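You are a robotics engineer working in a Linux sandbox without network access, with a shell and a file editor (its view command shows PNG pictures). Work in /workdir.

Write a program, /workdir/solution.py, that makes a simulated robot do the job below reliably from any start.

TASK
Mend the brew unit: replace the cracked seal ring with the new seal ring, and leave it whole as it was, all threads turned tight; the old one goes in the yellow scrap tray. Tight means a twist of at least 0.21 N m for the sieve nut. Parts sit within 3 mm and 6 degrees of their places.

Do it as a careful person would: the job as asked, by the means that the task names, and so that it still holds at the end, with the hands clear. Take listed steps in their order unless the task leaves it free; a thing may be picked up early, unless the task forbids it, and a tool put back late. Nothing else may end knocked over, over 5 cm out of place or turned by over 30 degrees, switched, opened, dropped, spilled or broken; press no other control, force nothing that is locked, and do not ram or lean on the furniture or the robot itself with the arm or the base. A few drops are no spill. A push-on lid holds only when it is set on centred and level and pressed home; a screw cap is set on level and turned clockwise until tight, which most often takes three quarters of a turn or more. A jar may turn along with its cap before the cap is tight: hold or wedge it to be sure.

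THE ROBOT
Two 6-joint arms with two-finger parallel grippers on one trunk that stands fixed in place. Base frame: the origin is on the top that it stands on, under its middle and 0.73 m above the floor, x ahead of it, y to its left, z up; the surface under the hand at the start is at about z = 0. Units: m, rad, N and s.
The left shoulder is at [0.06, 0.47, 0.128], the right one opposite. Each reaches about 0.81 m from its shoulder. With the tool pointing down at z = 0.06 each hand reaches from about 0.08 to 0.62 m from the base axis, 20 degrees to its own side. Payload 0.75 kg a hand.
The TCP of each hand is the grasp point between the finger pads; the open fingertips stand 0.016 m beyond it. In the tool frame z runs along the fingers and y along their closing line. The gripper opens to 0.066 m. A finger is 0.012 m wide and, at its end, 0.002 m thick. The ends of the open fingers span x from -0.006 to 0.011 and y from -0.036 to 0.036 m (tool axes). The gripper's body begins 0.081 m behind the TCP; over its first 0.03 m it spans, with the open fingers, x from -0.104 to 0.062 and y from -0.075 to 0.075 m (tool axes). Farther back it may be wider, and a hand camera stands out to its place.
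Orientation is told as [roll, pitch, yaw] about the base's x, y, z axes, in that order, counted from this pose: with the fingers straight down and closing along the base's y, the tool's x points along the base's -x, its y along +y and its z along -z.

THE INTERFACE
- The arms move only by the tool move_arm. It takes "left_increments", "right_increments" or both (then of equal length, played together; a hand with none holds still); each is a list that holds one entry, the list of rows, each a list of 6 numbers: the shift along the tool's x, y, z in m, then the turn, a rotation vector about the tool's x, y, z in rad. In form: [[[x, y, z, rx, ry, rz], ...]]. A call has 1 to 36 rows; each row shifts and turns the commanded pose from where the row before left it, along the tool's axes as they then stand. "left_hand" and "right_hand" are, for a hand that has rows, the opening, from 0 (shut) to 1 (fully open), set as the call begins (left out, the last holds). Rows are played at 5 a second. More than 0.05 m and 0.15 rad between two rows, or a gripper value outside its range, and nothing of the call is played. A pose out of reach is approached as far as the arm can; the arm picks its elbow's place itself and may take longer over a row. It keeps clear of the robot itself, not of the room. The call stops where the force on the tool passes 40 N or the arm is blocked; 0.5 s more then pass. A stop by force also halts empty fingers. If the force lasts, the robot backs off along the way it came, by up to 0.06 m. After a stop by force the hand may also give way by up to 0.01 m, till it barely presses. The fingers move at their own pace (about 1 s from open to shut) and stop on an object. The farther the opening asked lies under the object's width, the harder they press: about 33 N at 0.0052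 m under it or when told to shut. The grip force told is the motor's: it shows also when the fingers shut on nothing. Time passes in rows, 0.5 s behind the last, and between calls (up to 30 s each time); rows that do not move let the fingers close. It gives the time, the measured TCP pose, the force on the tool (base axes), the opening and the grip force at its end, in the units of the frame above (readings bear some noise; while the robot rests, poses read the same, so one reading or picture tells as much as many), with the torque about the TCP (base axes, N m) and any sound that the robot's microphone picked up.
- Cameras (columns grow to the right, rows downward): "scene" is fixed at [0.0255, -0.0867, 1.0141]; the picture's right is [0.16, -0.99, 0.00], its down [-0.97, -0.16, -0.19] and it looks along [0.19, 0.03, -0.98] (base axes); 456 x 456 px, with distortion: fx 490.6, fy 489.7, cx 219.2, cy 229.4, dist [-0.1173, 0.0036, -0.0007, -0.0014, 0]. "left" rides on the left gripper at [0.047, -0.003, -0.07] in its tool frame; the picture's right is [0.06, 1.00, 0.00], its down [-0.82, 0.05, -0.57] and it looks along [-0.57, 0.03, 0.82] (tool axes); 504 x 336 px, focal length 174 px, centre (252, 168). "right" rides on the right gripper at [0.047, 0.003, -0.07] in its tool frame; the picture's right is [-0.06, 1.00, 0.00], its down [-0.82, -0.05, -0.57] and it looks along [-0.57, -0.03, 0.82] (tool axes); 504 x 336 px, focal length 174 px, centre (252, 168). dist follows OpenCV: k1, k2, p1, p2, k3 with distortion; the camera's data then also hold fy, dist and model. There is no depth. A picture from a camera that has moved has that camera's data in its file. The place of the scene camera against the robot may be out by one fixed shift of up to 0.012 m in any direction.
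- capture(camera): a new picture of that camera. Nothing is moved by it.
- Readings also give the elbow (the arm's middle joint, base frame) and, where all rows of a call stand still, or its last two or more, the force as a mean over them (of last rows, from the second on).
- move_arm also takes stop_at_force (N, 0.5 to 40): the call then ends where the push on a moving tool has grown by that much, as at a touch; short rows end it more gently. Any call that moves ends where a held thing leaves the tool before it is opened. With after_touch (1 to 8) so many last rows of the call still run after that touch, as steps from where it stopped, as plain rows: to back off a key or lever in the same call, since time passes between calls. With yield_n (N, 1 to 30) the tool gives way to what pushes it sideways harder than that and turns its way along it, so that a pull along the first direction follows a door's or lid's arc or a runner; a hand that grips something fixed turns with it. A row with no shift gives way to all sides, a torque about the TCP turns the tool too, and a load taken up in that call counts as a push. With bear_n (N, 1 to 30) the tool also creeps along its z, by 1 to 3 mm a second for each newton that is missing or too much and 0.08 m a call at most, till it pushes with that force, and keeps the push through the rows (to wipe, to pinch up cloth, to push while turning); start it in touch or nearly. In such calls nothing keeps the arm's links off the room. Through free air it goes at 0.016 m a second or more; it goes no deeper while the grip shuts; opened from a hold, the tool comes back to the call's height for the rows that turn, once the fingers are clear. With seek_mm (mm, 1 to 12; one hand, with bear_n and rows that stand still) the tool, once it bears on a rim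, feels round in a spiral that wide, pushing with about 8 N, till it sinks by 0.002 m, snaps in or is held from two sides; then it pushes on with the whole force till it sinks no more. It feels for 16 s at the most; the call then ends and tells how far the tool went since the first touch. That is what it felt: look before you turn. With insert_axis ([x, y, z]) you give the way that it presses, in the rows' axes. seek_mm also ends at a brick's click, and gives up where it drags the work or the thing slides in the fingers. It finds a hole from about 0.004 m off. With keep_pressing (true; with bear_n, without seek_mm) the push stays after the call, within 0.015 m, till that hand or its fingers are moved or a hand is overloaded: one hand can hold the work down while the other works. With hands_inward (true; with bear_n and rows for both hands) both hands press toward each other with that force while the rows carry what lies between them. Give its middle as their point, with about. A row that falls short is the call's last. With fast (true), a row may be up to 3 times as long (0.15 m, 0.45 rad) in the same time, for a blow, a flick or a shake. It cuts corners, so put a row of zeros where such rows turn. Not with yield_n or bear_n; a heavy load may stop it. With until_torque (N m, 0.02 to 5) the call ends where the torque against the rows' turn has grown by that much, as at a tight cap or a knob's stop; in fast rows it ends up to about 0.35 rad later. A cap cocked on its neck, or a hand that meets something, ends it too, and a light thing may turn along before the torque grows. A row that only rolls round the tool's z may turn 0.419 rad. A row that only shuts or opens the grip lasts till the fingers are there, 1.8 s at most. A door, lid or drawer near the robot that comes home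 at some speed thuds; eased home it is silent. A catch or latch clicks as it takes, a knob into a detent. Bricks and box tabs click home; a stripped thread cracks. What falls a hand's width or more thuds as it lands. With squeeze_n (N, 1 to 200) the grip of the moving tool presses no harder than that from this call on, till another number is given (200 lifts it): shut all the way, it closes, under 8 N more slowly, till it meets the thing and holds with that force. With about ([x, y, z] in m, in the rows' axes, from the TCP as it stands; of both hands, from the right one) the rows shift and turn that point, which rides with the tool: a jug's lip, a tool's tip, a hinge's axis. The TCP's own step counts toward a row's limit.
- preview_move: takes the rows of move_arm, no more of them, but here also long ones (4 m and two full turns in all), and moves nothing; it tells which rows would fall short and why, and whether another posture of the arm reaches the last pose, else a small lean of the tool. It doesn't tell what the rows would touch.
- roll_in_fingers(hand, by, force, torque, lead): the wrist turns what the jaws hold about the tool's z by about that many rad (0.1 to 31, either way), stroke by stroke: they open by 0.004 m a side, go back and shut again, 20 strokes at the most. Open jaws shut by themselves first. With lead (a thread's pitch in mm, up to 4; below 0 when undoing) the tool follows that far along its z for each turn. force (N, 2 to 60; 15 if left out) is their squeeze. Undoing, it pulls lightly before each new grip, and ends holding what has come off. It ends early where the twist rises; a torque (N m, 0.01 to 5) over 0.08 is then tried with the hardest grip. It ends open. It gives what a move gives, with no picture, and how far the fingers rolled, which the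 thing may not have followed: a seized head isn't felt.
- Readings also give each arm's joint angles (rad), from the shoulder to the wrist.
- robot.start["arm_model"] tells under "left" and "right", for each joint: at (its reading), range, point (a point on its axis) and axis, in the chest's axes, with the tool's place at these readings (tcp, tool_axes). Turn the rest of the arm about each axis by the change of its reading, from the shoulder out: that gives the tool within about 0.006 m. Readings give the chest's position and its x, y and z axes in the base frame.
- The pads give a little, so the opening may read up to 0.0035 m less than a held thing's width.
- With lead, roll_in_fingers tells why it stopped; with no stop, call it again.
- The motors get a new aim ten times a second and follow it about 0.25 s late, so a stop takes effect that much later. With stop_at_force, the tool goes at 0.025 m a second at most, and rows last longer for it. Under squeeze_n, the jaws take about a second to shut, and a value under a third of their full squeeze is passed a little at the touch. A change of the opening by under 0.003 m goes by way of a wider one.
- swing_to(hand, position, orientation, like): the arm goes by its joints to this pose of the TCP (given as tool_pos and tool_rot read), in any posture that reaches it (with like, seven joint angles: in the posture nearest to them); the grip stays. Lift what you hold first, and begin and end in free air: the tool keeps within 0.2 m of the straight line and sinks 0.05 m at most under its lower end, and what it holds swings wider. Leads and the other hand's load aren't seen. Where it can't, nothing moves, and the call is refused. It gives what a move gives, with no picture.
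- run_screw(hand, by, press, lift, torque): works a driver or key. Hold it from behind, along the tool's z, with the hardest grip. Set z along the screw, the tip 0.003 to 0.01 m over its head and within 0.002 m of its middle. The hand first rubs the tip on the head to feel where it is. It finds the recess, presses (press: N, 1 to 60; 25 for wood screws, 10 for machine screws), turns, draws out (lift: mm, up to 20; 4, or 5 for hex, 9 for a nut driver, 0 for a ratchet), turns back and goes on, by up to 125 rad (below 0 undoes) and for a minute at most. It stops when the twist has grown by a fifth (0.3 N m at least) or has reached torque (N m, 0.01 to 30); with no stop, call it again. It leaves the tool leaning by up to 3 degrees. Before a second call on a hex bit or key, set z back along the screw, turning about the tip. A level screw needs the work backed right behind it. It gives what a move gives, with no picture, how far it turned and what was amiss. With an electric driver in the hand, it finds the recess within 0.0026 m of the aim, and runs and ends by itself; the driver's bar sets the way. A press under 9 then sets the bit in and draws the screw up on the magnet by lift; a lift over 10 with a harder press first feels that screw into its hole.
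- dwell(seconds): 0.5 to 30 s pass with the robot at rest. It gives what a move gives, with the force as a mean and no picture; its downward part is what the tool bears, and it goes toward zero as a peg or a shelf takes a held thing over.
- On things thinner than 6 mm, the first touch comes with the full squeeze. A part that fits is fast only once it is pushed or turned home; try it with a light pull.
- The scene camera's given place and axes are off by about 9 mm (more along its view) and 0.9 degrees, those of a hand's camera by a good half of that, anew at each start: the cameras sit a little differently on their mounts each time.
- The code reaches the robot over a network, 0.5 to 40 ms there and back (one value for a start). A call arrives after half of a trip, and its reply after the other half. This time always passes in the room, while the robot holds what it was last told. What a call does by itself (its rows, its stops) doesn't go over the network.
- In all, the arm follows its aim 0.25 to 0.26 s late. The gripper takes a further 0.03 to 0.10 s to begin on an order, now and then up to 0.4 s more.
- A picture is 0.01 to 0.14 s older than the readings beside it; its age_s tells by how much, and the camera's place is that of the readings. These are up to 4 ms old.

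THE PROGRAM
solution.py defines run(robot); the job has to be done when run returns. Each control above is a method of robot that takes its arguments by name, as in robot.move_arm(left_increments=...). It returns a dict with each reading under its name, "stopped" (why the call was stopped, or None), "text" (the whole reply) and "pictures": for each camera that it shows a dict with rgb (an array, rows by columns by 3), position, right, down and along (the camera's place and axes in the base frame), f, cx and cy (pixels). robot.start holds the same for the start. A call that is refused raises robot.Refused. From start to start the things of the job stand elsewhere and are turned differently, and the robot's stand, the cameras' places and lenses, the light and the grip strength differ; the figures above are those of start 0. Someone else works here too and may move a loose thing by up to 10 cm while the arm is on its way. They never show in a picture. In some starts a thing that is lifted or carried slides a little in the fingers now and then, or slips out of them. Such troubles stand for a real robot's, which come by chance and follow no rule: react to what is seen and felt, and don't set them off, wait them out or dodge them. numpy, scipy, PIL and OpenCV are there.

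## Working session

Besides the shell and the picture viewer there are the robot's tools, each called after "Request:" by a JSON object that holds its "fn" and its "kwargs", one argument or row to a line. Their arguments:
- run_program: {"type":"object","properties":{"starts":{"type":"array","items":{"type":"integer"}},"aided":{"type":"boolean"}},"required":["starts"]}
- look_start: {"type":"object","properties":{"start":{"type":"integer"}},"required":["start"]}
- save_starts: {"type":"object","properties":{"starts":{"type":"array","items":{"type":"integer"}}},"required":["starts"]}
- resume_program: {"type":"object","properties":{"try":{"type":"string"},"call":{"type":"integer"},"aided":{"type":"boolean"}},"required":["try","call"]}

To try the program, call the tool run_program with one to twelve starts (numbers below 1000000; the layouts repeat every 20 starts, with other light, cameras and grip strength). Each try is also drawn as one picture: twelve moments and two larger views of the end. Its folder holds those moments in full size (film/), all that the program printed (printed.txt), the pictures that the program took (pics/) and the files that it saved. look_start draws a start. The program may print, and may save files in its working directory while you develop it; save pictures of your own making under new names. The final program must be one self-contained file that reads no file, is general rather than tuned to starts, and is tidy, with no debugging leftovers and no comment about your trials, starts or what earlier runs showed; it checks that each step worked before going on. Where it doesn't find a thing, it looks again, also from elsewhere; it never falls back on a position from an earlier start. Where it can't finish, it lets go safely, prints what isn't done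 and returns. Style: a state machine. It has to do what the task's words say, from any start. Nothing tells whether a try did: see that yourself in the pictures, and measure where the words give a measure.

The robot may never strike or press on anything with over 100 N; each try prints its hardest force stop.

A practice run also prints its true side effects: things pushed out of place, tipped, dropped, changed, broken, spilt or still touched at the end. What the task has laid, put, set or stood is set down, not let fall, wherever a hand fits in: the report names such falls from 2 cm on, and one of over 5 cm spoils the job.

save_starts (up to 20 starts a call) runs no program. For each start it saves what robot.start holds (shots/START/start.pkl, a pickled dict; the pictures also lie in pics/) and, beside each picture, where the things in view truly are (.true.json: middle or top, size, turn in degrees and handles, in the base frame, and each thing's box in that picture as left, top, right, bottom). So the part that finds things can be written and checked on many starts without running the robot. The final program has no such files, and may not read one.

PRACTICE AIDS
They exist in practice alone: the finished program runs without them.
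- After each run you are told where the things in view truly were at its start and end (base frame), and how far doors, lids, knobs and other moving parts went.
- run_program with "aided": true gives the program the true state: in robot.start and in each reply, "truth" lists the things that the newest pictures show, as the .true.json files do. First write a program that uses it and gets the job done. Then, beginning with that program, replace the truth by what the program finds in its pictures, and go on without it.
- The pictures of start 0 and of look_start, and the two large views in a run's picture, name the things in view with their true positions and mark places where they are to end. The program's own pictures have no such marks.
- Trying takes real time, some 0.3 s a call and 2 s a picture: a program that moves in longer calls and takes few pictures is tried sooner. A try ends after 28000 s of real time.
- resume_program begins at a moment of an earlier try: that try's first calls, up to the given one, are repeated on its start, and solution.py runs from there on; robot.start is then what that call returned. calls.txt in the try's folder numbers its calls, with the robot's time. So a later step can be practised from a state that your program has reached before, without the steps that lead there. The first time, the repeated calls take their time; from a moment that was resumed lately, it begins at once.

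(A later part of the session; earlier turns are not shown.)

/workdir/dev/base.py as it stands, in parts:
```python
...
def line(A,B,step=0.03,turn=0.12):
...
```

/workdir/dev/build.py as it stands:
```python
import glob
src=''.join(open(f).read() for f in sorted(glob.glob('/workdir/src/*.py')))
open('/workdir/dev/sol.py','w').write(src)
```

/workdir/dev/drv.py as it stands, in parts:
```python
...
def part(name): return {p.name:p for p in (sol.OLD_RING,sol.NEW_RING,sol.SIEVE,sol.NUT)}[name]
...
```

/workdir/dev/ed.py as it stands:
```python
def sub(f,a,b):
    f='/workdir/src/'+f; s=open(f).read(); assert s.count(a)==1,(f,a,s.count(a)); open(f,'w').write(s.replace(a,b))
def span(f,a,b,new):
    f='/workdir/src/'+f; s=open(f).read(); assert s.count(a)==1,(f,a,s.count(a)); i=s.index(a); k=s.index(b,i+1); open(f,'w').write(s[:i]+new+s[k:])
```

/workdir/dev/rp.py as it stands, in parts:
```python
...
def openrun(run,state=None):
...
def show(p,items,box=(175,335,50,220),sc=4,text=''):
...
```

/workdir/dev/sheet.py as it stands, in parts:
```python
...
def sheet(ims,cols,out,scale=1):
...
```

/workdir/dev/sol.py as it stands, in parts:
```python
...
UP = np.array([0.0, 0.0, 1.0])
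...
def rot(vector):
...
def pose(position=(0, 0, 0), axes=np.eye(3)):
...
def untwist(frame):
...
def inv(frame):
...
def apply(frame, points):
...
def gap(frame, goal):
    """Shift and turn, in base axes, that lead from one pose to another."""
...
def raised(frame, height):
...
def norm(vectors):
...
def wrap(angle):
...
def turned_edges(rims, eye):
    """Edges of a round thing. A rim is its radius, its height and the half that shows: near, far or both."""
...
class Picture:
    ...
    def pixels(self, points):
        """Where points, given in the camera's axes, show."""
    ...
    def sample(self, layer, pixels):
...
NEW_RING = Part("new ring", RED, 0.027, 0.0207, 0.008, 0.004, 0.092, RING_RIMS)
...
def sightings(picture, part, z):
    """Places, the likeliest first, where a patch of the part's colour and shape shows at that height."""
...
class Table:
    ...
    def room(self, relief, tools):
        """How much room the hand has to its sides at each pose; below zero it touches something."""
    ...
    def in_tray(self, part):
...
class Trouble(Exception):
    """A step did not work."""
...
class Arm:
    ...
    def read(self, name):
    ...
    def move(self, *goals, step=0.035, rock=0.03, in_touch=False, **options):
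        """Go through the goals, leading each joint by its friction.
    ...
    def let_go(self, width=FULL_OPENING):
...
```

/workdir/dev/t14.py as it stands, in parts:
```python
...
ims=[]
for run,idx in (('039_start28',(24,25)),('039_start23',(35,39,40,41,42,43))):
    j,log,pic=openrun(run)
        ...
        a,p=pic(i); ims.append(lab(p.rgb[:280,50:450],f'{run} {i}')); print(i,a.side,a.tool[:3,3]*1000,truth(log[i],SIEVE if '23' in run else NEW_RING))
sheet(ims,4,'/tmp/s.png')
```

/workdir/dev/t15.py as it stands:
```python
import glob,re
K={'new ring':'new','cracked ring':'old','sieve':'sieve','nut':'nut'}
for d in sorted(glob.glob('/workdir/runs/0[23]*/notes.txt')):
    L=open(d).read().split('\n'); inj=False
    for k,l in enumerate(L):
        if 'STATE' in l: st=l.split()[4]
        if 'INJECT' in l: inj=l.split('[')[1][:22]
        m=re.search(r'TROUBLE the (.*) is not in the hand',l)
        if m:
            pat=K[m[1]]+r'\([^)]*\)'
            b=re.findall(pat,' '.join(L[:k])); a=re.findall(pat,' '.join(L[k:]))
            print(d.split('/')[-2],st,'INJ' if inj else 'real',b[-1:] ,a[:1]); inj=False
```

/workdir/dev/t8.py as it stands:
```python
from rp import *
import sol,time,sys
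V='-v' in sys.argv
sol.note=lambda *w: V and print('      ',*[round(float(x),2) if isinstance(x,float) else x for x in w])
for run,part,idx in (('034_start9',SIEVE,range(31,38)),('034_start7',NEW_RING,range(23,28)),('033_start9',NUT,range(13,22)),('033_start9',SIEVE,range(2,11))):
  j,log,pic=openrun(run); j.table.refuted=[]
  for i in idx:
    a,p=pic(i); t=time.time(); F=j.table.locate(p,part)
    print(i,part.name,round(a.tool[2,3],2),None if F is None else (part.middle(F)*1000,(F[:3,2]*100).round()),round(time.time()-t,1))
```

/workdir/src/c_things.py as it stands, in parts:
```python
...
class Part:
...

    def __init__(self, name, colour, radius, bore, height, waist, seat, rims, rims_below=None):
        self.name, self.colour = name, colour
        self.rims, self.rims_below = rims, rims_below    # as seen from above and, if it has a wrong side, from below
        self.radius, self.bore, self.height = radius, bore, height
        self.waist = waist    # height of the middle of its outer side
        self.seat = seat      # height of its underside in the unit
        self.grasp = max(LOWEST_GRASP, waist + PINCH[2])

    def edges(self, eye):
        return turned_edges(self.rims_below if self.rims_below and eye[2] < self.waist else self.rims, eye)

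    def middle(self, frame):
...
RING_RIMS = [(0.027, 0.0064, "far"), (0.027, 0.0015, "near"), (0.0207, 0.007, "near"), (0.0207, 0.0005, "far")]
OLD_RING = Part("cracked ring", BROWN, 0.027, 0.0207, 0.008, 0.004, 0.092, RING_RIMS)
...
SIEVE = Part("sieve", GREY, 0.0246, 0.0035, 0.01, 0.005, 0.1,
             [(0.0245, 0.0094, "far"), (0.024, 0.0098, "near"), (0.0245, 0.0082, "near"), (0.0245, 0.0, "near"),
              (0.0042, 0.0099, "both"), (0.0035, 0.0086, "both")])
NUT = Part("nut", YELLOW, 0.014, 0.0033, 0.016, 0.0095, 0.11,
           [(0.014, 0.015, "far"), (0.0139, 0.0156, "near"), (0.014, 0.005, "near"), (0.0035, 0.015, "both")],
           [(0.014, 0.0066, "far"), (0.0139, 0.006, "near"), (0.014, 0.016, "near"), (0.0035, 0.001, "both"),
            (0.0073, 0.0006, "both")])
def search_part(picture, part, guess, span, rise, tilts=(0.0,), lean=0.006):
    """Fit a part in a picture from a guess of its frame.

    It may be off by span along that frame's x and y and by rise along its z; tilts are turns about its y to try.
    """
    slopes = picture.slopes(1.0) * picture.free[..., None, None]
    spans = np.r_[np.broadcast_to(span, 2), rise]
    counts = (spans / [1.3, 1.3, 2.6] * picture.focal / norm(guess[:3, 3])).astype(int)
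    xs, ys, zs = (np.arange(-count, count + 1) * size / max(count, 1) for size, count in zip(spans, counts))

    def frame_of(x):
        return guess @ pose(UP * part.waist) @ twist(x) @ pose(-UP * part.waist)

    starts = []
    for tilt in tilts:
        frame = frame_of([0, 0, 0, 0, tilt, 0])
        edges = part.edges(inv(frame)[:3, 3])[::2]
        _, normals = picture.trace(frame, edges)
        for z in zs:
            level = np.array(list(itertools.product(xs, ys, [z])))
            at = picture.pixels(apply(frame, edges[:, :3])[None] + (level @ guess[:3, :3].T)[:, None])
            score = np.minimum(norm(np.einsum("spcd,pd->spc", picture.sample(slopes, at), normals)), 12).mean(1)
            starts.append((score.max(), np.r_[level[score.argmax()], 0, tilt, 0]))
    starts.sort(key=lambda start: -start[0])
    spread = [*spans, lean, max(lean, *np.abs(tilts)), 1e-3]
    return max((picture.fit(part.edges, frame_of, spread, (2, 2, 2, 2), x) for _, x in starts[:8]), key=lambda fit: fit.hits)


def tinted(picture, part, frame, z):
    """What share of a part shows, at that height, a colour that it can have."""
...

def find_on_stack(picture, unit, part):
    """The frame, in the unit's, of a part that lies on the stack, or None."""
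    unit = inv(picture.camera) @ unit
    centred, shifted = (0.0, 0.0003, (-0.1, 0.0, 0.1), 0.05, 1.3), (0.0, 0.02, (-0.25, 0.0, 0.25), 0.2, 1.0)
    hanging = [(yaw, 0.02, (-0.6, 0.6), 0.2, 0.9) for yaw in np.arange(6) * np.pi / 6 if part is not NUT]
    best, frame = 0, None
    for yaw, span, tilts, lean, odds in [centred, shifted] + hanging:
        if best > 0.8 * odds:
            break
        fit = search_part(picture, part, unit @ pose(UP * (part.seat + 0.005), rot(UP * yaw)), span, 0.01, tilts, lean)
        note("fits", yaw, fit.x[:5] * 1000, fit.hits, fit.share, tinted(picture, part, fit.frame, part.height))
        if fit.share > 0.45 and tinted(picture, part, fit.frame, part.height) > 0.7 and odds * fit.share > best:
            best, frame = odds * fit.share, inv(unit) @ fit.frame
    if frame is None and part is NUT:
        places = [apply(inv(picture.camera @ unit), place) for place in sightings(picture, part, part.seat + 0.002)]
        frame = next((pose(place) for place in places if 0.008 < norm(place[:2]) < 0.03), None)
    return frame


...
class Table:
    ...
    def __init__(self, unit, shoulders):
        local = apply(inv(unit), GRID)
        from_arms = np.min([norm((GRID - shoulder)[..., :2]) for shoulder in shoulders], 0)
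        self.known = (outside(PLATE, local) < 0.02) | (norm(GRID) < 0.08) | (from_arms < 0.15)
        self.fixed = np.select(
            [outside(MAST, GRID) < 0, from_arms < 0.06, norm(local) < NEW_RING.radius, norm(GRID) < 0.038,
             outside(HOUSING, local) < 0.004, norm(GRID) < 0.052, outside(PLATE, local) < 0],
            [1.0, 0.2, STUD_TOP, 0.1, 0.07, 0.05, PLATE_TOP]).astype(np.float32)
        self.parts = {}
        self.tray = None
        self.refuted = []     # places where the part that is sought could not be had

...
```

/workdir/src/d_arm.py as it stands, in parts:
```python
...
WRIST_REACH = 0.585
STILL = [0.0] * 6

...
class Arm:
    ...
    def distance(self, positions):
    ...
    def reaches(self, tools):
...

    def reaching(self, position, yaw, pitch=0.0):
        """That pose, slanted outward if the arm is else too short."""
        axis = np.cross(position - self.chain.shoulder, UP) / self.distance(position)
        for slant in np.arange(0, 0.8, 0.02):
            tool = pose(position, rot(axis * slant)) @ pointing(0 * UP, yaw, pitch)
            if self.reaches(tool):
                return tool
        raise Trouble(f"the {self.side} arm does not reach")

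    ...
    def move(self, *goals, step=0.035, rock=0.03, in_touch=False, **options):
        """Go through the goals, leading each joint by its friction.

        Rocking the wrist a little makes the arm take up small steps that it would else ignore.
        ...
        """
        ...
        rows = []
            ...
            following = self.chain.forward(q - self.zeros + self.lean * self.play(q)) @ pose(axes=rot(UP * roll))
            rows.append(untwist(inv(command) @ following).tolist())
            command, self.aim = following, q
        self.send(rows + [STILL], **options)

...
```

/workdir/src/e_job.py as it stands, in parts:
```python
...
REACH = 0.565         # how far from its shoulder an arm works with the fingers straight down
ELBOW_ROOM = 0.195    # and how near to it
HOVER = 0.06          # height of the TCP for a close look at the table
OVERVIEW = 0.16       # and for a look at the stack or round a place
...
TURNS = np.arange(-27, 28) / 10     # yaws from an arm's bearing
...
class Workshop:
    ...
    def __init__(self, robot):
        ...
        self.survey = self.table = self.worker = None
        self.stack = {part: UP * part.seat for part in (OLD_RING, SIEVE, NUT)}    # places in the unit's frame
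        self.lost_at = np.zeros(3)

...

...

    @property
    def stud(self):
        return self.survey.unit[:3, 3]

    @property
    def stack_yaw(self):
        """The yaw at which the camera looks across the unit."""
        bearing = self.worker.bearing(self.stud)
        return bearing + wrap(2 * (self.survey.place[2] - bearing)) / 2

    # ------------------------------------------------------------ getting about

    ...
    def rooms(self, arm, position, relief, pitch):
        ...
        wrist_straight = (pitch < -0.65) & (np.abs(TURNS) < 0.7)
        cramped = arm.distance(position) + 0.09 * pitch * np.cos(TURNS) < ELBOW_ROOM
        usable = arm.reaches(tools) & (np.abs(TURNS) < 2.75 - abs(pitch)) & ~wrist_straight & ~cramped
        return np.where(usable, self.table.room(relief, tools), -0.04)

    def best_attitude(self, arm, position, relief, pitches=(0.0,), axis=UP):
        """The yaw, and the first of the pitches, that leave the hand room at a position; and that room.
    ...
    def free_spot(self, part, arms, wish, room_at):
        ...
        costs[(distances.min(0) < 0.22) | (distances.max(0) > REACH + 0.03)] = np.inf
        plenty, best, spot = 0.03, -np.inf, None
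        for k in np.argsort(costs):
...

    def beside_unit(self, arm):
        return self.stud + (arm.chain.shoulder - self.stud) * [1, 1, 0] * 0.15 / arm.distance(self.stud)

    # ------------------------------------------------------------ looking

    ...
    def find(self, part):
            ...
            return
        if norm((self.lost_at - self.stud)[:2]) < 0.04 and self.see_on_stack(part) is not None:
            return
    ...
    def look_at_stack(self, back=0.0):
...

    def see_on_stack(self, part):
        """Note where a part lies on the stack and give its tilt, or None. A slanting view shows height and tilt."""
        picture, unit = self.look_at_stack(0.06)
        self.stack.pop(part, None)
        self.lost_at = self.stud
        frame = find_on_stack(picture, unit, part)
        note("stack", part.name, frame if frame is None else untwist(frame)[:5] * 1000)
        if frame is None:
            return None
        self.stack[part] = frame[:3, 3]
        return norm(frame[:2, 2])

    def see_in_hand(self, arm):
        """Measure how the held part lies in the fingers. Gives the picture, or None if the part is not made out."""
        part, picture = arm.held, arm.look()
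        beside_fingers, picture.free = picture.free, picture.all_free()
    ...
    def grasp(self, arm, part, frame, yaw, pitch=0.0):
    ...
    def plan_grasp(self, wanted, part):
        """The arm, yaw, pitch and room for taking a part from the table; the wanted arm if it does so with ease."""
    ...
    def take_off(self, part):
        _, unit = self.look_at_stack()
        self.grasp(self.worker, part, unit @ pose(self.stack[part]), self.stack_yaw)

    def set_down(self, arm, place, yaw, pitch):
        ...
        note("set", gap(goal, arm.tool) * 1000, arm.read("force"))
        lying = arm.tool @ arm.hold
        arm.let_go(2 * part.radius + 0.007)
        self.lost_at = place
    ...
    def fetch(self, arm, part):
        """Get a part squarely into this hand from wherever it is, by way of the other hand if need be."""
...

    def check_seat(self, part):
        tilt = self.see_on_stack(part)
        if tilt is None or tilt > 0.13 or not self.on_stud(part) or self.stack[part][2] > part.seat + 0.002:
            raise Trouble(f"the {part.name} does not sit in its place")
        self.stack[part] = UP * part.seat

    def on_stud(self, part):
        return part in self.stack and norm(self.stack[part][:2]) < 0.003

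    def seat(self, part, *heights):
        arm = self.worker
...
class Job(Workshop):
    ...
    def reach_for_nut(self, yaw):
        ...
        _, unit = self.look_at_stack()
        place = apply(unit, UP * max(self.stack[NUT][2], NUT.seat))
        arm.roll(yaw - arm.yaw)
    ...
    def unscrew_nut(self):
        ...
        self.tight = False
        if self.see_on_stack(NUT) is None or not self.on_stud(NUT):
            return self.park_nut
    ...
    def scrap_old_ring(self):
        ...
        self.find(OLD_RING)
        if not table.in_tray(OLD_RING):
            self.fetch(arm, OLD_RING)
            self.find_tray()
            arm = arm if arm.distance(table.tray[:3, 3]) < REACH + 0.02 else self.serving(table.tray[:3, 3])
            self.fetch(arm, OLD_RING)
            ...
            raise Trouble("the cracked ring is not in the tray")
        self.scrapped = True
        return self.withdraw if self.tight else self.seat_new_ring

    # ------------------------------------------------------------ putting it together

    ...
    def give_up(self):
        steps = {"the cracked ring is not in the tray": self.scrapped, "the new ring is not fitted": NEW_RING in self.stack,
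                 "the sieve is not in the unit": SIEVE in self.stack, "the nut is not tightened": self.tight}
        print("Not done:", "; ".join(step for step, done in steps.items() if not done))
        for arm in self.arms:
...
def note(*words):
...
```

```bash
cd /workdir/dev; cat > /tmp/e.py <<'E'
import sys; sys.path.insert(0,'/workdir/dev')
from ed import *
sub('c_things.py','''             [(0.0245, 0.0094, "far"), (0.024, 0.0098, "near"), (0.0245, 0.0082, "near"), (0.0245, 0.0, "near"),
              (0.0042, 0.0099, "both"), (0.0035, 0.0086, "both")])''','''             [(0.0245, 0.0094, "far"), (0.0245, 0.0082, "near"), (0.0245, 0.0, "near"), (0.0035, 0.0086, "both")],
             fine_rims=[(0.024, 0.0098, "near"), (0.0042, 0.0099, "both")])''')
sub('c_things.py','seat, rims, rims_below=None):','seat, rims, rims_below=(), fine_rims=()):')
sub('c_things.py','''        self.radius, self.bore, self.height = radius''','''        self.fine_rims = fine_rims                       # those that show only in the hand
        self.radius, self.bore, self.height = radius''')
sub('c_things.py','''    def edges(self, eye):
        return turned_edges(self.rims_below if self.rims_below and eye[2] < self.waist else self.rims, eye)
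''','''    def edges(self, eye, fine=False):
        if self.rims_below and eye[2] < self.waist:
            return turned_edges(self.rims_below, eye)
        return turned_edges([*self.rims, *self.fine_rims] if fine else self.rims, eye)
''')
sub('c_things.py','''    spans = np.r_[np.broadcast_to''','''    edges_from = functools.partial(part.edges, fine=norm(guess[:3, 3]) < 0.12)
    spans = np.r_[np.broadcast_to''')
sub('c_things.py','edges = part.edges(inv(frame)[:3, 3])[::2]','edges = edges_from(inv(frame)[:3, 3])[::2]')
sub('c_things.py','''    return max((picture.fit(part.edges, frame_of, spread, (2, 2, 2, 2), x) for _, x in starts[:8]), key=lambda fit: fit.hits)''',
'''    fits = [picture.fit(edges_from, frame_of, spread, (2, 2, 2, 2), x) for _, x in starts[:8]]
    return max(fits, key=lambda fit: fit.hits)''')
span('c_things.py','def find_on_stack(','    if frame is None and part is NUT:','''def find_on_stack(picture, unit, part):
    """The frame, in the unit's, of a part that lies on the stack or of a ring that hangs from it, or None."""
    unit = inv(picture.camera) @ unit
    centred, shifted = (0.0, 0.0003, (-0.1, 0.0, 0.1), 0.05, 1.3), (0.0, 0.02, (-0.25, 0.0, 0.25), 0.2, 1.0)
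    hanging = [(yaw, 0.02, (-0.6, 0.6), 0.2, 0.9) for yaw in np.arange(6) * np.pi / 6 if part.rims is RING_RIMS]
    best, frame = 0.5, None
    for yaw, span, tilts, lean, odds in [centred, shifted] + hanging:
        if best > 0.9 * odds:
            break
        fit = search_part(picture, part, unit @ pose(UP * (part.seat + 0.005), rot(UP * yaw)), span, 0.01, tilts, lean)
        note("fits", yaw, fit.x[:5] * 1000, fit.hits, fit.share, tinted(picture, part, fit.frame, part.height))
        if fit.share > 0.45 and tinted(picture, part, fit.frame, part.height) > 0.7 and odds * fit.share > best:
            best, frame = odds * fit.share, inv(unit) @ fit.frame
''')
sub('e_job.py','''        self.stack = {part: UP * part.seat for part in (OLD_RING, SIEVE, NUT)}    # places in the unit's frame''',
'''        self.stack = {part: pose(UP * part.seat) for part in (OLD_RING, SIEVE, NUT)}    # in the unit's frame''')
span('e_job.py','''    @property
    def stack_yaw''','    # ------------------------------------------------------------ getting about','''    @property
    def stack_yaw(self):
        """The yaw at which the camera looks across the unit."""
        return self.yaw_along(self.survey.unit[:3, 0])

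    def yaw_along(self, line):
        """The worker's easier yaw over the stud at which the fingers close square to a line."""
        bearing = self.worker.bearing(self.stud)
        return bearing + wrap(2 * (np.arctan2(line[1], line[0]) - bearing)) / 2

''')
span('e_job.py','    def see_on_stack(','    def see_in_hand','''    def see_on_stack(self, part):
        """Whether a part lies on the stack; notes how. A slanting view shows its height and tilt best."""
        self.stack.pop(part, None)
        self.lost_at = self.stud
        for back in (0.06, 0.0):
            frame = find_on_stack(*self.look_at_stack(back), part)
            note("stack", part.name, frame if frame is None else untwist(frame)[:5] * 1000)
            if frame is not None:
                level = norm(frame[:2, 2]) < 0.15
                self.stack[part] = pose(frame[:3, 3]) if level else frame
                if level:
                    break
        return part in self.stack

''')
sub('e_job.py','< 0.04 and self.see_on_stack(part) is not None:','< 0.04 and self.see_on_stack(part):')
sub('e_job.py','''        self.grasp(self.worker, part, unit @ pose(self.stack[part]), self.stack_yaw)''','''        frame = unit @ self.stack[part]
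        self.grasp(self.worker, part, frame, self.yaw_along(frame[:3, 2]) if frame[2, 2] < 0.99 else self.stack_yaw)''')
span('e_job.py','    def check_seat(','    def seat(self','''    def check_seat(self, part):
        if not (self.see_on_stack(part) and self.on_stud(part)) or self.stack[part][2, 3] > part.seat + 0.002:
            raise Trouble(f"the {part.name} does not sit in its place")
        self.stack[part] = pose(UP * part.seat)

    def on_stud(self, part):
        return part in self.stack and norm(self.stack[part][:2, 3]) < 0.003 and self.stack[part][2, 2] > 0.99

''')
sub('e_job.py','''        self.stack[part] = UP * part.seat
        arm.move(raised(arm.tool, 0.03)''','''        self.stack[part] = pose(UP * part.seat)
        arm.move(raised(arm.tool, 0.03)''')
sub('e_job.py','max(self.stack[NUT][2], NUT.seat)','max(self.stack[NUT][2, 3], NUT.seat)')
s=open('/workdir/src/e_job.py').read().replace('if self.see_on_stack(NUT) is None or not self.on_stud(NUT):','if not (self.see_on_stack(NUT) and self.on_stud(NUT)):'); open('/workdir/src/e_job.py','w').write(s)
sub('e_job.py','''        lying = arm.tool @ arm.hold
        arm.let_go(2 * part.radius + 0.007)''','''        if norm(gap(goal, arm.tool)[:3]) > 0.012:
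            self.table.refuted.append(place)
            raise Trouble(f"the {part.name} does not get down to its place")
        lying = arm.tool @ arm.hold
        arm.let_go(2 * part.radius + 0.007)''')
sub('e_job.py','''        plenty, best, spot = 0.03''','''        for place in self.table.refuted:
            costs[norm(spots - place) < 0.05] = np.inf
        plenty, best, spot = 0.03''')
sub('c_things.py','# places where the part that is sought could not be had','# places where a part could not be had or laid')
E
python3 /tmp/e.py; python3 build.py; grep -n "self.stack\[" ../src/e_job.py | cut -c1-140; python3 t16.py; grep -h " set \[" ../runs/03[459]*/notes.txt | sed 's/.*set \[//; s/\].*//' | awk '{d=sqrt($1*$1+$2*$2+$3*$3); if(d>m)m=d; if(d>5)print}END{print m,NR}'
```

```text
218:                self.stack[part] = pose(frame[:3, 3]) if level else frame
313:        frame = unit @ self.stack[part]
438:        if not (self.see_on_stack(part) and self.on_stud(part)) or self.stack[part][2, 3] > part.seat + 0.002:
440:        self.stack[part] = pose(UP * part.seat)
443:        return part in self.stack and norm(self.stack[part][:2, 3]) < 0.003 and self.stack[part][2, 2] > 0.99
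450:        self.stack[part] = pose(UP * part.seat)
555:        place = apply(unit, UP * max(self.stack[NUT][2, 3], NUT.seat))
146
035_start10 50 sieve (array([ 1.1, -0.2, -2.3]), 5) ([0.209, 0.09, 0.105], 0) 0.1
035_start10 11 nut (array([-0.2, -0.3, -4.5]), 0) ([0.191, 0.096, 0.124], 90) 0.3
035_start10 12 nut (array([ 1.1,  1.4, -8.1]), 3) ([0.191, 0.096, 0.124], 90) 0.2
039_start20 14 sieve (array([ 0.1,  0.1, -1. ]), 6) ([0.26, 0.089, 0.105], 0) 0.1
039_start28 9 nut (array([ 0.1, -0.4, -0.1]), 2) ([0.31, 0.14, 0.118], 0) 0.0
039_start28 24 new ring None ([0.319, 0.147, 0.097], 37) 0.8
039_start28 45 new ring None ([0.319, 0.147, 0.097], 37) 0.8
039_start28 66 new ring (array([ 0.5, -0.3, -0.1]), 37) ([0.319, 0.147, 0.097], 37) 0.8
039_start28 25 new ring (array([ 1. , -0.2, -0.7]), 37) ([0.319, 0.147, 0.097], 37) 1.2
039_start28 46 new ring (array([ 1.7, -0.2, -1.7]), 35) ([0.319, 0.147, 0.097], 37) 1.2
 0.4  1.6  5.3  9.3 -0.8 -3.7
5.55068 111
```

```bash
cd /workdir/dev; cat > t18.py <<'E'
from rp import *
import sol,time
j,log,pic=openrun('039_start23'); j.table.refuted=[]
u=j.stud; true=np.r_[np.round((u[0]-0.01)/0.05)*0.05+0.01,np.round((u[1]+0.01)/0.05)*0.05-0.01,0]
c=np.array([0.229,0.112,0.023])-true+u; print(c); ims=[]
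for i in range(34,56):
    a,p=pic(i); px=p.pixels(apply(inv(p.camera),c))
    if not p.sample(p.free,px) or norm(c-p.camera[:3,3])>0.45: continue
    S=[s for s in sightings(p,SIEVE,0.0) if norm(s-c)<0.07]
    fs=[search_part(p,SIEVE,inv(p.camera)@pose(c-UP*0.005,rot(UP*y)),0.01,0.003,(np.pi/2,),0.15) for y in np.arange(12)*np.pi/12]
    print(i,round(norm(c-p.camera[:3,3]),2),[(s[:2]-c[:2])*1000 for s in S],[f.hits for f in fs],round(max(f.share for f in fs),2))
    f=max(fs,key=lambda f:f.hits); x,y=px.astype(int)
    ims.append(show(p,[(f.frame,SIEVE.edges(inv(f.frame)[:3,3]))],box=(max(x-30,0),x+30,max(y-30,0),y+30),sc=5,text=str(i)))
sheet(ims,6,'/tmp/s.png')
E
python3 t18.py
```

```text
[0.2 0.1 0. ]
34 0.21 [array([41.8, 23.8]), array([21.8,  1.3])] [34, 38, 39, 31, 20, 27, 26, 22, 28, 35, 27, 67] 0.7
36 0.42 [] [45, 48, 40, 45, 35, 31, 34, 37, 33, 45, 58, 69] 0.7
37 0.34 [] [41, 30, 35, 30, 37, 35, 38, 30, 39, 43, 29, 70] 0.72
38 0.35 [] [70, 40, 40, 40, 36, 45, 39, 26, 28, 37, 50, 65] 0.72
40 0.43 [array([14.3, 23.8])] [86, 48, 52, 53, 43, 38, 34, 39, 38, 42, 55, 64] 0.87
41 0.41 [] [76, 38, 53, 37, 28, 29, 28, 26, 37, 45, 48, 65] 0.78
44 0.21 [array([34.3, 23.8])] [41, 42, 32, 27, 31, 29, 31, 32, 28, 30, 40, 62] 0.63
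46 0.37 [] [45, 45, 38, 48, 19, 28, 37, 34, 25, 41, 52, 65] 0.66
47 0.34 [] [29, 44, 29, 27, 34, 33, 23, 36, 33, 34, 41, 67] 0.69
48 0.35 [] [46, 43, 41, 32, 28, 31, 49, 40, 31, 38, 67, 66] 0.68
49 0.37 [] [63, 51, 33, 31, 38, 31, 24, 26, 28, 28, 43, 57] 0.65
50 0.33 [] [46, 43, 39, 26, 40, 32, 36, 21, 23, 36, 44, 71] 0.73
53 0.44 [array([-0.7, 26.3])] [45, 60, 49, 48, 41, 28, 33, 35, 42, 51, 54, 56] 0.61
```

View /tmp/s.png

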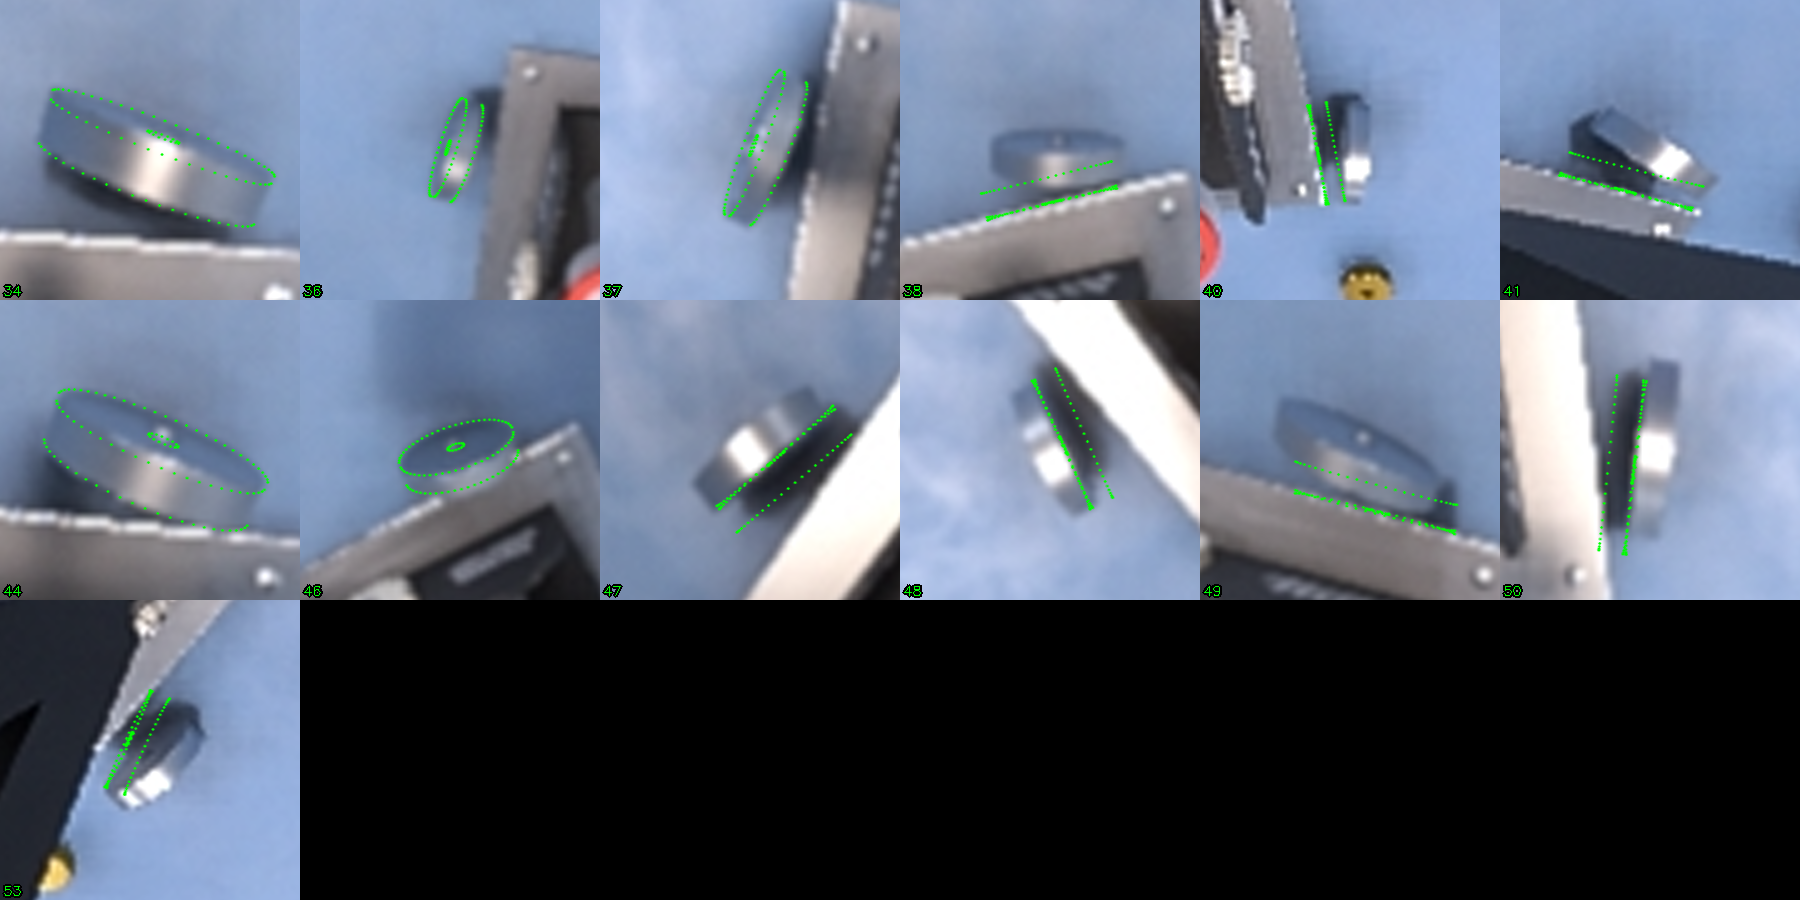

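```bash
cd /workdir/dev; python3 build.py; python3 t8.py | sed 's/array//g; s/  */ /g' | cut -c1-90 | head -30; cp inject.py ../solution.py
```

```text
31 sieve 0.16 None 0.6
32 sieve 0.16 (([207.7, 214.2, 5. ]), ([ 0., 0., 100.])) 0.1
33 sieve 0.29 None 0.1
34 sieve 0.29 None 0.1
35 sieve 0.29 (([208.2, 214.5, 5. ]), ([ 0., 0., 100.])) 0.1
36 sieve 0.06 (([207.3, 211.9, 9.7]), ([ 1., 21., 98.])) 0.6
37 sieve 0.16 (([207. , 213.5, 5. ]), ([ 0., 0., 100.])) 0.1
23 new ring 0.16 (([204.1, 237.2, 4. ]), ([ 0., 0., 100.])) 0.1
24 new ring 0.16 (([203.9, 237.2, 4. ]), ([ 0., 0., 100.])) 0.3
25 new ring 0.06 (([202.5, 234.8, 11.2]), ([ 2., -43., 90.])) 0.6
26 new ring 0.16 (([203.4, 236.2, 4. ]), ([ 0., 0., 100.])) 0.1
27 new ring 0.29 (([200.8, 231.5, 4. ]), ([ 0., 0., 100.])) 0.1
13 nut 0.06 (([ 86.7, 242.1, 14. ]), ([71., 71., 0.])) 0.4
14 nut 0.06 (([ 85.8, 241.2, 14. ]), ([50., 87., 0.])) 0.4
15 nut 0.06 (([ 86.2, 240.5, 14. ]), ([-82., -57., -0.])) 0.4
16 nut 0.06 (([ 86.9, 241. , 14. ]), ([84., 54., 0.])) 0.4
17 nut 0.06 (([ 88.6, 242.4, 14. ]), ([72., 69., 0.])) 0.4
18 nut 0.06 (([ 88.6, 242.5, 14. ]), ([68., 74., 0.])) 0.4
19 nut 0.16 (([ 87.1, 242.1, 9.5]), ([ 0., 0., 100.])) 0.3
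20 nut 0.29 None 0.1
21 nut 0.29 (([ 87.5, 244. , 9.5]), ([ 0., 0., 100.])) 0.1
2 sieve 0.06 (([250.3, 360.3, 4.2]), ([ -0., 0., -100.])) 0.1
3 sieve 0.06 (([249.1, 360.1, 4.8]), ([ -0., -0., -100.])) 0.1
4 sieve 0.06 (([249.3, 359.8, 4.4]), ([ -0., -0., -100.])) 0.1
5 sieve 0.06 (([249.9, 359.9, 4.9]), ([ 0., -0., -100.])) 0.1
6 sieve 0.06 (([250.1, 359.9, 4.3]), ([ 0., -0., -100.])) 0.1
7 sieve 0.06 (([250.2, 360.8, 4.5]), ([ -0., -0., -100.])) 0.1
8 sieve 0.06 (([250. , 361. , 4.2]), ([ 0., -0., -100.])) 0.1
9 sieve 0.16 (([250.7, 359.9, 5. ]), ([ 0., 0., 100.])) 0.1
10 sieve 0.29 (([250.7, 362.8, 5. ]), ([ 0., 0., 100.])) 0.1
```

Request:
{"fn": "run_program", "kwargs": {
  "starts": [21,25,28,29,30,31],
  "aided": true
}}

```text
start 21: the program ran to its end; ended at 549 s after 308 calls; force stops 0; side effects: none; picture: runs/041_start21/film.png
truly, at the start (base frame, m): new seal ring middle [0.056, -0.171, 0.004], turned -69.0 degrees; shower sieve middle [0.21, 0.14, 0.105], turned -90.0 degrees; sieve nut middle [0.21, 0.14, 0.118], turned -90.0 degrees; cracked seal ring middle [0.21, 0.14, 0.096], turned -90.0 degrees; yellow scrap tray top [0.288, -0.131, 0.004], turned -83.0 degrees; scrap tray middle [0.288, -0.131, 0.013], turned -83.0 degrees; leaflet middle [0.503, 0.071, 0.133], turned -96.0 degrees
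truly, at the end (base frame, m): new seal ring middle [0.21, 0.14, 0.096], turned -55.0 degrees; shower sieve middle [0.209, 0.14, 0.105], turned 145.0 degrees; sieve nut middle [0.21, 0.14, 0.118], turned 19.0 degrees; cracked seal ring middle [0.289, -0.13, 0.008], turned -33.0 degrees; yellow scrap tray top [0.288, -0.131, 0.004], turned -83.0 degrees; scrap tray middle [0.288, -0.131, 0.013], turned -83.0 degrees; leaflet middle [0.503, 0.071, 0.133], turned -96.0 degrees
park_sieve: the sieve is not in the hand
scrap_old_ring: the cracked ring is not in the hand
seat_sieve: the sieve is not in the hand
The brew unit is mended.

start 25: the program ran to its end; ended at 656 s after 378 calls; force stops 0; side effects: none; picture: runs/041_start25/film.png
truly, at the start (base frame, m): new seal ring middle [0.026, -0.26, 0.004], turned -112.0 degrees; shower sieve middle [0.16, 0.09, 0.105], turned -90.0 degrees; sieve nut middle [0.16, 0.09, 0.118], turned -90.0 degrees; cracked seal ring middle [0.16, 0.09, 0.096], turned -90.0 degrees; yellow scrap tray top [0.211, -0.247, 0.004], turned -87.0 degrees; scrap tray middle [0.211, -0.247, 0.013], turned -87.0 degrees; notepad middle [0.42, 0.52, 0.004], turned -83.0 degrees; leaflet middle [0.35, 0.158, 0.133], turned -86.0 degrees
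truly, at the end (base frame, m): new seal ring middle [0.16, 0.091, 0.096], turned 132.0 degrees; shower sieve middle [0.16, 0.09, 0.105], turned -74.0 degrees; sieve nut middle [0.16, 0.09, 0.118], turned 33.0 degrees; cracked seal ring middle [0.21, -0.251, 0.008], turned 21.0 degrees; yellow scrap tray top [0.211, -0.247, 0.004], turned -87.0 degrees; leaflet middle [0.35, 0.158, 0.133], turned -86.0 degrees; scrap tray middle [0.211, -0.247, 0.013], turned -87.0 degrees; notepad middle [0.42, 0.52, 0.004], turned -83.0 degrees
scrap_old_ring: the cracked ring is not in the hand
seat_new_ring: row 1 steps farther than a row can; nothing moved
seat_new_ring: the new ring is not in the hand
seat_sieve: the sieve is not in the hand
The brew unit is mended.

start 28: the program ran to its end; ended at 698 s after 397 calls; force stops 0; side effects: none; picture: runs/041_start28/film.png
truly, at the start (base frame, m): new seal ring middle [0.16, -0.091, 0.004], turned -34.0 degrees; shower sieve middle [0.31, 0.14, 0.105], turned -90.0 degrees; sieve nut middle [0.31, 0.14, 0.118], turned -90.0 degrees; cracked seal ring middle [0.31, 0.14, 0.096], turned -90.0 degrees; yellow scrap tray top [0.398, -0.08, 0.004], turned -89.0 degrees; scrap tray middle [0.398, -0.08, 0.013], turned -89.0 degrees; leaflet middle [0.641, 0.208, 0.133], turned -87.0 degrees
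truly, at the end (base frame, m): new seal ring middle [0.31, 0.14, 0.096], turned 160.0 degrees; shower sieve middle [0.31, 0.139, 0.105], turned -84.0 degrees; sieve nut middle [0.31, 0.14, 0.118], turned -166.0 degrees; cracked seal ring middle [0.396, -0.078, 0.008], turned -93.0 degrees; yellow scrap tray top [0.399, -0.075, 0.004], turned -89.0 degrees; scrap tray middle [0.399, -0.075, 0.013], turned -89.0 degrees
seat_new_ring: the new ring is not in the hand
seat_new_ring: the new ring is not in the hand
start_nut: the nut is not in the hand
The brew unit is mended.

start 29: the program ran to its end; ended at 646 s after 358 calls; force stops 0; side effects: none; picture: runs/041_start29/film.png
truly, at the start (base frame, m): new seal ring middle [0.123, -0.057, 0.004], turned 64.0 degrees; shower sieve middle [0.21, 0.14, 0.105], turned -90.0 degrees; sieve nut middle [0.21, 0.14, 0.118], turned -90.0 degrees; cracked seal ring middle [0.21, 0.14, 0.096], turned -90.0 degrees; yellow scrap tray top [0.324, -0.118, 0.004], turned -5.0 degrees; leaflet middle [0.447, 0.175, 0.133], turned -90.0 degrees; scrap tray middle [0.324, -0.118, 0.013], turned -5.0 degrees; notepad middle [0.47, 0.57, 0.004], turned -83.0 degrees
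truly, at the end (base frame, m): new seal ring middle [0.21, 0.14, 0.096], turned 117.0 degrees; shower sieve middle [0.21, 0.139, 0.105], turned -64.0 degrees; sieve nut middle [0.21, 0.14, 0.118], turned -42.0 degrees; cracked seal ring middle [0.326, -0.121, 0.008], turned 157.0 degrees; yellow scrap tray top [0.324, -0.118, 0.004], turned -5.0 degrees; leaflet middle [0.447, 0.175, 0.133], turned -90.0 degrees; scrap tray middle [0.324, -0.118, 0.013], turned -5.0 degrees
seat_sieve: the sieve is not in the hand
seat_sieve: the sieve is not in the hand
The brew unit is mended.

start 30: the program ran to its end; ended at 599 s after 363 calls; force stops 0; side effects: none; picture: runs/041_start30/film.png
truly, at the start (base frame, m): new seal ring middle [0.141, -0.158, 0.004], turned 25.0 degrees; shower sieve middle [0.21, 0.09, 0.105], turned -90.0 degrees; sieve nut middle [0.21, 0.09, 0.118], turned -90.0 degrees; cracked seal ring middle [0.21, 0.09, 0.096], turned -90.0 degrees; yellow scrap tray top [0.268, -0.225, 0.004], turned -109.0 degrees; leaflet middle [0.46, 0.01, 0.133], turned -88.0 degrees; scrap tray middle [0.268, -0.225, 0.013], turned -109.0 degrees
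truly, at the end (base frame, m): new seal ring middle [0.21, 0.09, 0.096], turned 34.0 degrees; shower sieve middle [0.21, 0.09, 0.105], turned -118.0 degrees; sieve nut middle [0.21, 0.09, 0.118], turned 14.0 degrees; cracked seal ring middle [0.266, -0.229, 0.008], turned -77.0 degrees; yellow scrap tray top [0.267, -0.225, 0.004], turned -109.0 degrees; scrap tray middle [0.267, -0.225, 0.013], turned -109.0 degrees; notepad middle [0.47, 0.52, 0.004], turned -83.0 degrees; leaflet middle [0.46, 0.01, 0.133], turned -88.0 degrees
scrap_old_ring: the cracked ring is not in the hand
seat_sieve: the sieve is not in the hand
seat_sieve: the sieve is not in the hand
The brew unit is mended.

start 31: the program ran to its end; ended at 641 s after 335 calls; force stops 0; side effects: brew seal worn was dropped, not set down; picture: runs/041_start31/film.png
truly, at the start (base frame, m): new seal ring middle [0.218, -0.059, 0.004], turned -147.0 degrees; shower sieve middle [0.31, 0.14, 0.105], turned -90.0 degrees; sieve nut middle [0.31, 0.14, 0.118], turned -90.0 degrees; cracked seal ring middle [0.31, 0.14, 0.096], turned -90.0 degrees; yellow scrap tray top [0.418, -0.157, 0.004], turned -93.0 degrees; leaflet middle [0.562, 0.146, 0.133], turned -86.0 degrees; scrap tray middle [0.418, -0.157, 0.013], turned -93.0 degrees
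truly, at the end (base frame, m): new seal ring middle [0.31, 0.14, 0.096], turned -167.0 degrees; shower sieve middle [0.123, 0.357, 0.005], turned -115.0 degrees; sieve nut middle [0.218, 0.261, 0.008], turned 114.0 degrees; cracked seal ring middle [0.417, -0.166, 0.008], turned -82.0 degrees; yellow scrap tray top [0.418, -0.157, 0.004], turned -93.0 degrees; scrap tray middle [0.418, -0.157, 0.013], turned -93.0 degrees; leaflet middle [0.562, 0.146, 0.133], turned -86.0 degrees
park_sieve: the sieve is not in the hand
scrap_old_ring: the cracked ring is not in the hand
seat_sieve: the sieve is not in the hand
seat_sieve: there is no room for the fingers at the sieve
seat_sieve: there is no room for the fingers at the sieve
seat_sieve: the sieve is nowhere to be seen
seat_sieve: there is no room for the fingers at the sieve
seat_sieve: there is no room for the fingers at the sieve
seat_sieve: the sieve is nowhere to be seen
Not done: the sieve is not in the unit; the nut is not tightened
```

```bash
cd /workdir/runs; for r in 21 31; do grep -B3 -A8 "TROUBLE the cracked" 041_start$r/notes.txt | sed 's/  */ /g' | cut -c1-130; echo; done; grep -B4 -A3 "TROUBLE row" 041_start25/notes.txt | sed 's/  */ /g' | cut -c1-130;  cd ../dev; sed -i 's#0\[23\]\*#041*#' t15.py; python3 t15.py
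```

```text
c114 p19 t210 grasp cracked ring [ 0. 0.2 -0.5] 
c118 p20 t217 lay cracked ring [ 290. -130. 4.] -0.02 0.0 0.01 | old(293, -129, 143, 1)
c119 p20 t219 INJECT cracked ring [ 292.7 -129.4 68.5] 
c122 p20 t223 TROUBLE the cracked ring is not in the hand 
c122 p20 t223 STATE recover 
c126 p20 t228 STATE scrap_old_ring 
c128 p21 t230 lying cracked ring [ 292.5 -130. ] 0.95 [ 0. 0. 100.] | old(289, -130, 8, 0)
c128 p21 t230 STATE seat_new_ring 
c128 p21 t230 pick new ring right [ 57.6 -174.8 0. ] [0. 0. 1.] -0.03 0.0 0.04 
c130 p22 t234 lying new ring [ 57.5 -167.5] 0.92 [ -0.4 0.2 100. ] 
c134 p22 t240 grasp new ring [ 0.1 0.3 -0.5] 
c136 p22 t244 lay new ring [160. -50. 0.] 1.24 -0.0 0.03 

c108 p18 t200 grasp cracked ring [ 0.4 0.4 -0.5] 
c112 p19 t208 lay cracked ring [ 415. -157.5 4. ] 0.02 0.0 0.01 | old(418, -171, 147, 1)
c113 p19 t209 INJECT cracked ring [ 415.4 -163.5 130.2] 
c116 p19 t214 TROUBLE the cracked ring is not in the hand 
c116 p19 t214 STATE recover 
c120 p19 t219 STATE scrap_old_ring 
c122 p20 t221 lying cracked ring [ 412.5 -165. ] 0.97 [ -0.1 0.1 100. ] | old(417, -166, 8, 0)
c122 p20 t221 STATE seat_new_ring 
c122 p20 t221 pick new ring left [216.7 -58. 0. ] [0. 0. 1.] 0.32 0.0 0.04 
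c125 p21 t232 lying new ring [217.5 -55. ] 0.91 [ 0.2 0.4 100. ] 
c127 p21 t235 grasp new ring [-0.1 0.7 -0.3] 
c131 p22 t242 held new ring [ 0.2 0. -0.4] 87 0.84 [ 0.2 -0. -0.1 -0.7 15.4] 84 | new(309, 139, 133, 1)

c157 p27 t283 pick new ring left [ 145.5 -111. 0. ] [-0. 0. 1.] 1.08 0.1 0.02 
c160 p28 t294 lying new ring [ 145.5 -111. ] -0.6 [ 0. -0.1 100. ] | new(213, -132, 4, 0)
c160 p28 t294 lying new ring [ 212.5 -135. ] 0.91 [ 0.3 -0.1 100. ] 
c160 p28 t294 pick new ring right [ 215.3 -135.6 -0. ] [ 0. -0. 1.] -1.47 0.0 0.03 
c160 p28 t294 TROUBLE row 1 steps farther than a row can; nothing moved 
c160 p28 t294 STATE recover 
c165 p28 t300 STATE seat_new_ring 
c165 p28 t300 pick new ring right [ 215.3 -135.6 -0. ] [ 0. -0. 1.] -1.47 0.0 0.03 
041_start21 park_sieve INJ ['sieve(210, 140, 105, 0)'] ['sieve(205, 236, 5, 180)']
041_start21 scrap_old_ring INJ ['old(293, -129, 143, 1)'] ['old(289, -130, 8, 0)']
041_start21 seat_sieve INJ ['sieve(205, 236, 5, 180)'] ['sieve(174, 277, 14, 24)']
041_start25 scrap_old_ring INJ ['old(140, -106, 4, 0)'] ['old(158, -144, 4, 0)']
041_start25 seat_new_ring INJ ['new(235, -139, 4, 0)'] ['new(208, -131, 4, 0)']
041_start25 seat_sieve INJ ['sieve(160, 90, 127, 0)'] ['sieve(160, 90, 105, 0)']
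041_start28 seat_new_ring INJ ['new(160, -91, 4, 0)'] ['new(297, 144, 98, 32)']
041_start28 seat_new_ring INJ ['new(297, 144, 98, 32)'] ['new(260, 269, 4, 0)']
041_start28 start_nut INJ ['nut(219, 265, 8, 0)'] ['nut(196, 252, 13, 90)']
041_start29 seat_sieve INJ ['sieve(200, 292, 5, 0)'] ['sieve(179, 309, 5, 180)']
041_start29 seat_sieve INJ ['sieve(179, 309, 5, 180)'] ['sieve(135, 288, 14, 156)']
041_start30 scrap_old_ring INJ ['old(109, -75, 4, 0)'] ['old(196, -156, 4, 0)']
041_start30 seat_sieve INJ ['sieve(115, 257, 5, 0)'] ['sieve(142, 202, 14, 26)']
041_start30 seat_sieve INJ ['sieve(173, 285, 5, 0)'] ['sieve(186, 236, 14, 25)']
041_start31 park_sieve real ['sieve(310, 140, 105, 0)'] ['sieve(206, 201, 5, 0)']
041_start31 scrap_old_ring INJ ['old(418, -171, 147, 1)'] ['old(417, -166, 8, 0)']
041_start31 seat_sieve INJ ['sieve(206, 201, 5, 0)'] ['sieve(123, 357, 5, 0)']
```

```bash
cd /workdir/dev; cat > /tmp/e.py <<'E'
import sys; sys.path.insert(0,'/workdir/dev')
from ed import *
sub('d_arm.py','''            rows.append(untwist(inv(command) @ following).tolist())
''','''            row = untwist(inv(command) @ following)
            if norm(row[:3]) > LONGEST_ROW:
                row[:3] /= 2
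                rows.append(row[:3].tolist() + STILL[3:])
            rows.append(row.tolist())
''')
sub('d_arm.py','STILL = [0.0] * 6','LONGEST_ROW = 0.049\nSTILL = [0.0] * 6')
sub('d_arm.py','''    def reaching(self''','''    def elbow_room(self, position, turns, pitch):
        """How much nearer to the arm's own base the hand could work, at yaws counted from the bearing."""
        leaning = np.interp(pitch * np.cos(turns), [-0.8, -0.35, 0.0, 0.4], [0.1, 0.07, 0.0, -0.032])
        return self.distance(position) - 0.145 - 0.045 * np.abs(np.sin(turns)) - leaning

    def reaching(self''')
sub('e_job.py','ELBOW_ROOM = 0.195    # and how near to it\n','')
span('e_job.py','        cramped = ','    def best_attitude','''        usable = arm.reaches(tools) & (np.abs(TURNS) < 2.75 - abs(pitch)) & ~wrist_straight
        return np.where(usable, np.minimum(self.table.room(relief, tools), arm.elbow_room(position, TURNS, pitch)), -0.04)

''')
span('e_job.py','    def beside_unit(','    # ------------------------------------------------------------ looking','''    def beside_unit(self, arm):
        return self.stud + [0, 0.14 * np.sign(arm.chain.shoulder[1]), 0]

''')
sub('e_job.py','''        if not table.in_tray(OLD_RING):
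            self.fetch(arm, OLD_RING)''','''        if not table.in_tray(OLD_RING) or (not self.scrapped and self.plan_grasp(arm, OLD_RING)[3] > 0):
            self.fetch(arm, OLD_RING)''')
sub('e_job.py','''        if not table.in_tray(OLD_RING):
            raise Trouble("the cracked ring is not in the tray")
        self.scrapped = True
''','''        self.scrapped = True
        if not table.in_tray(OLD_RING):
            raise Trouble("the cracked ring is not in the tray")
''')
span('e_job.py','        steps = {"the cracked','        print("Not done','''        steps = {"the cracked ring is not in the tray": self.scrapped and self.table.in_tray(OLD_RING),
                 "the new ring is not fitted": self.on_stud(NEW_RING),
                 "the sieve is not in the unit": self.on_stud(SIEVE),
                 "the nut is not tightened": self.tight}
''')
E
python3 /tmp/e.py; python3 build.py
```

```text
(no output)
```

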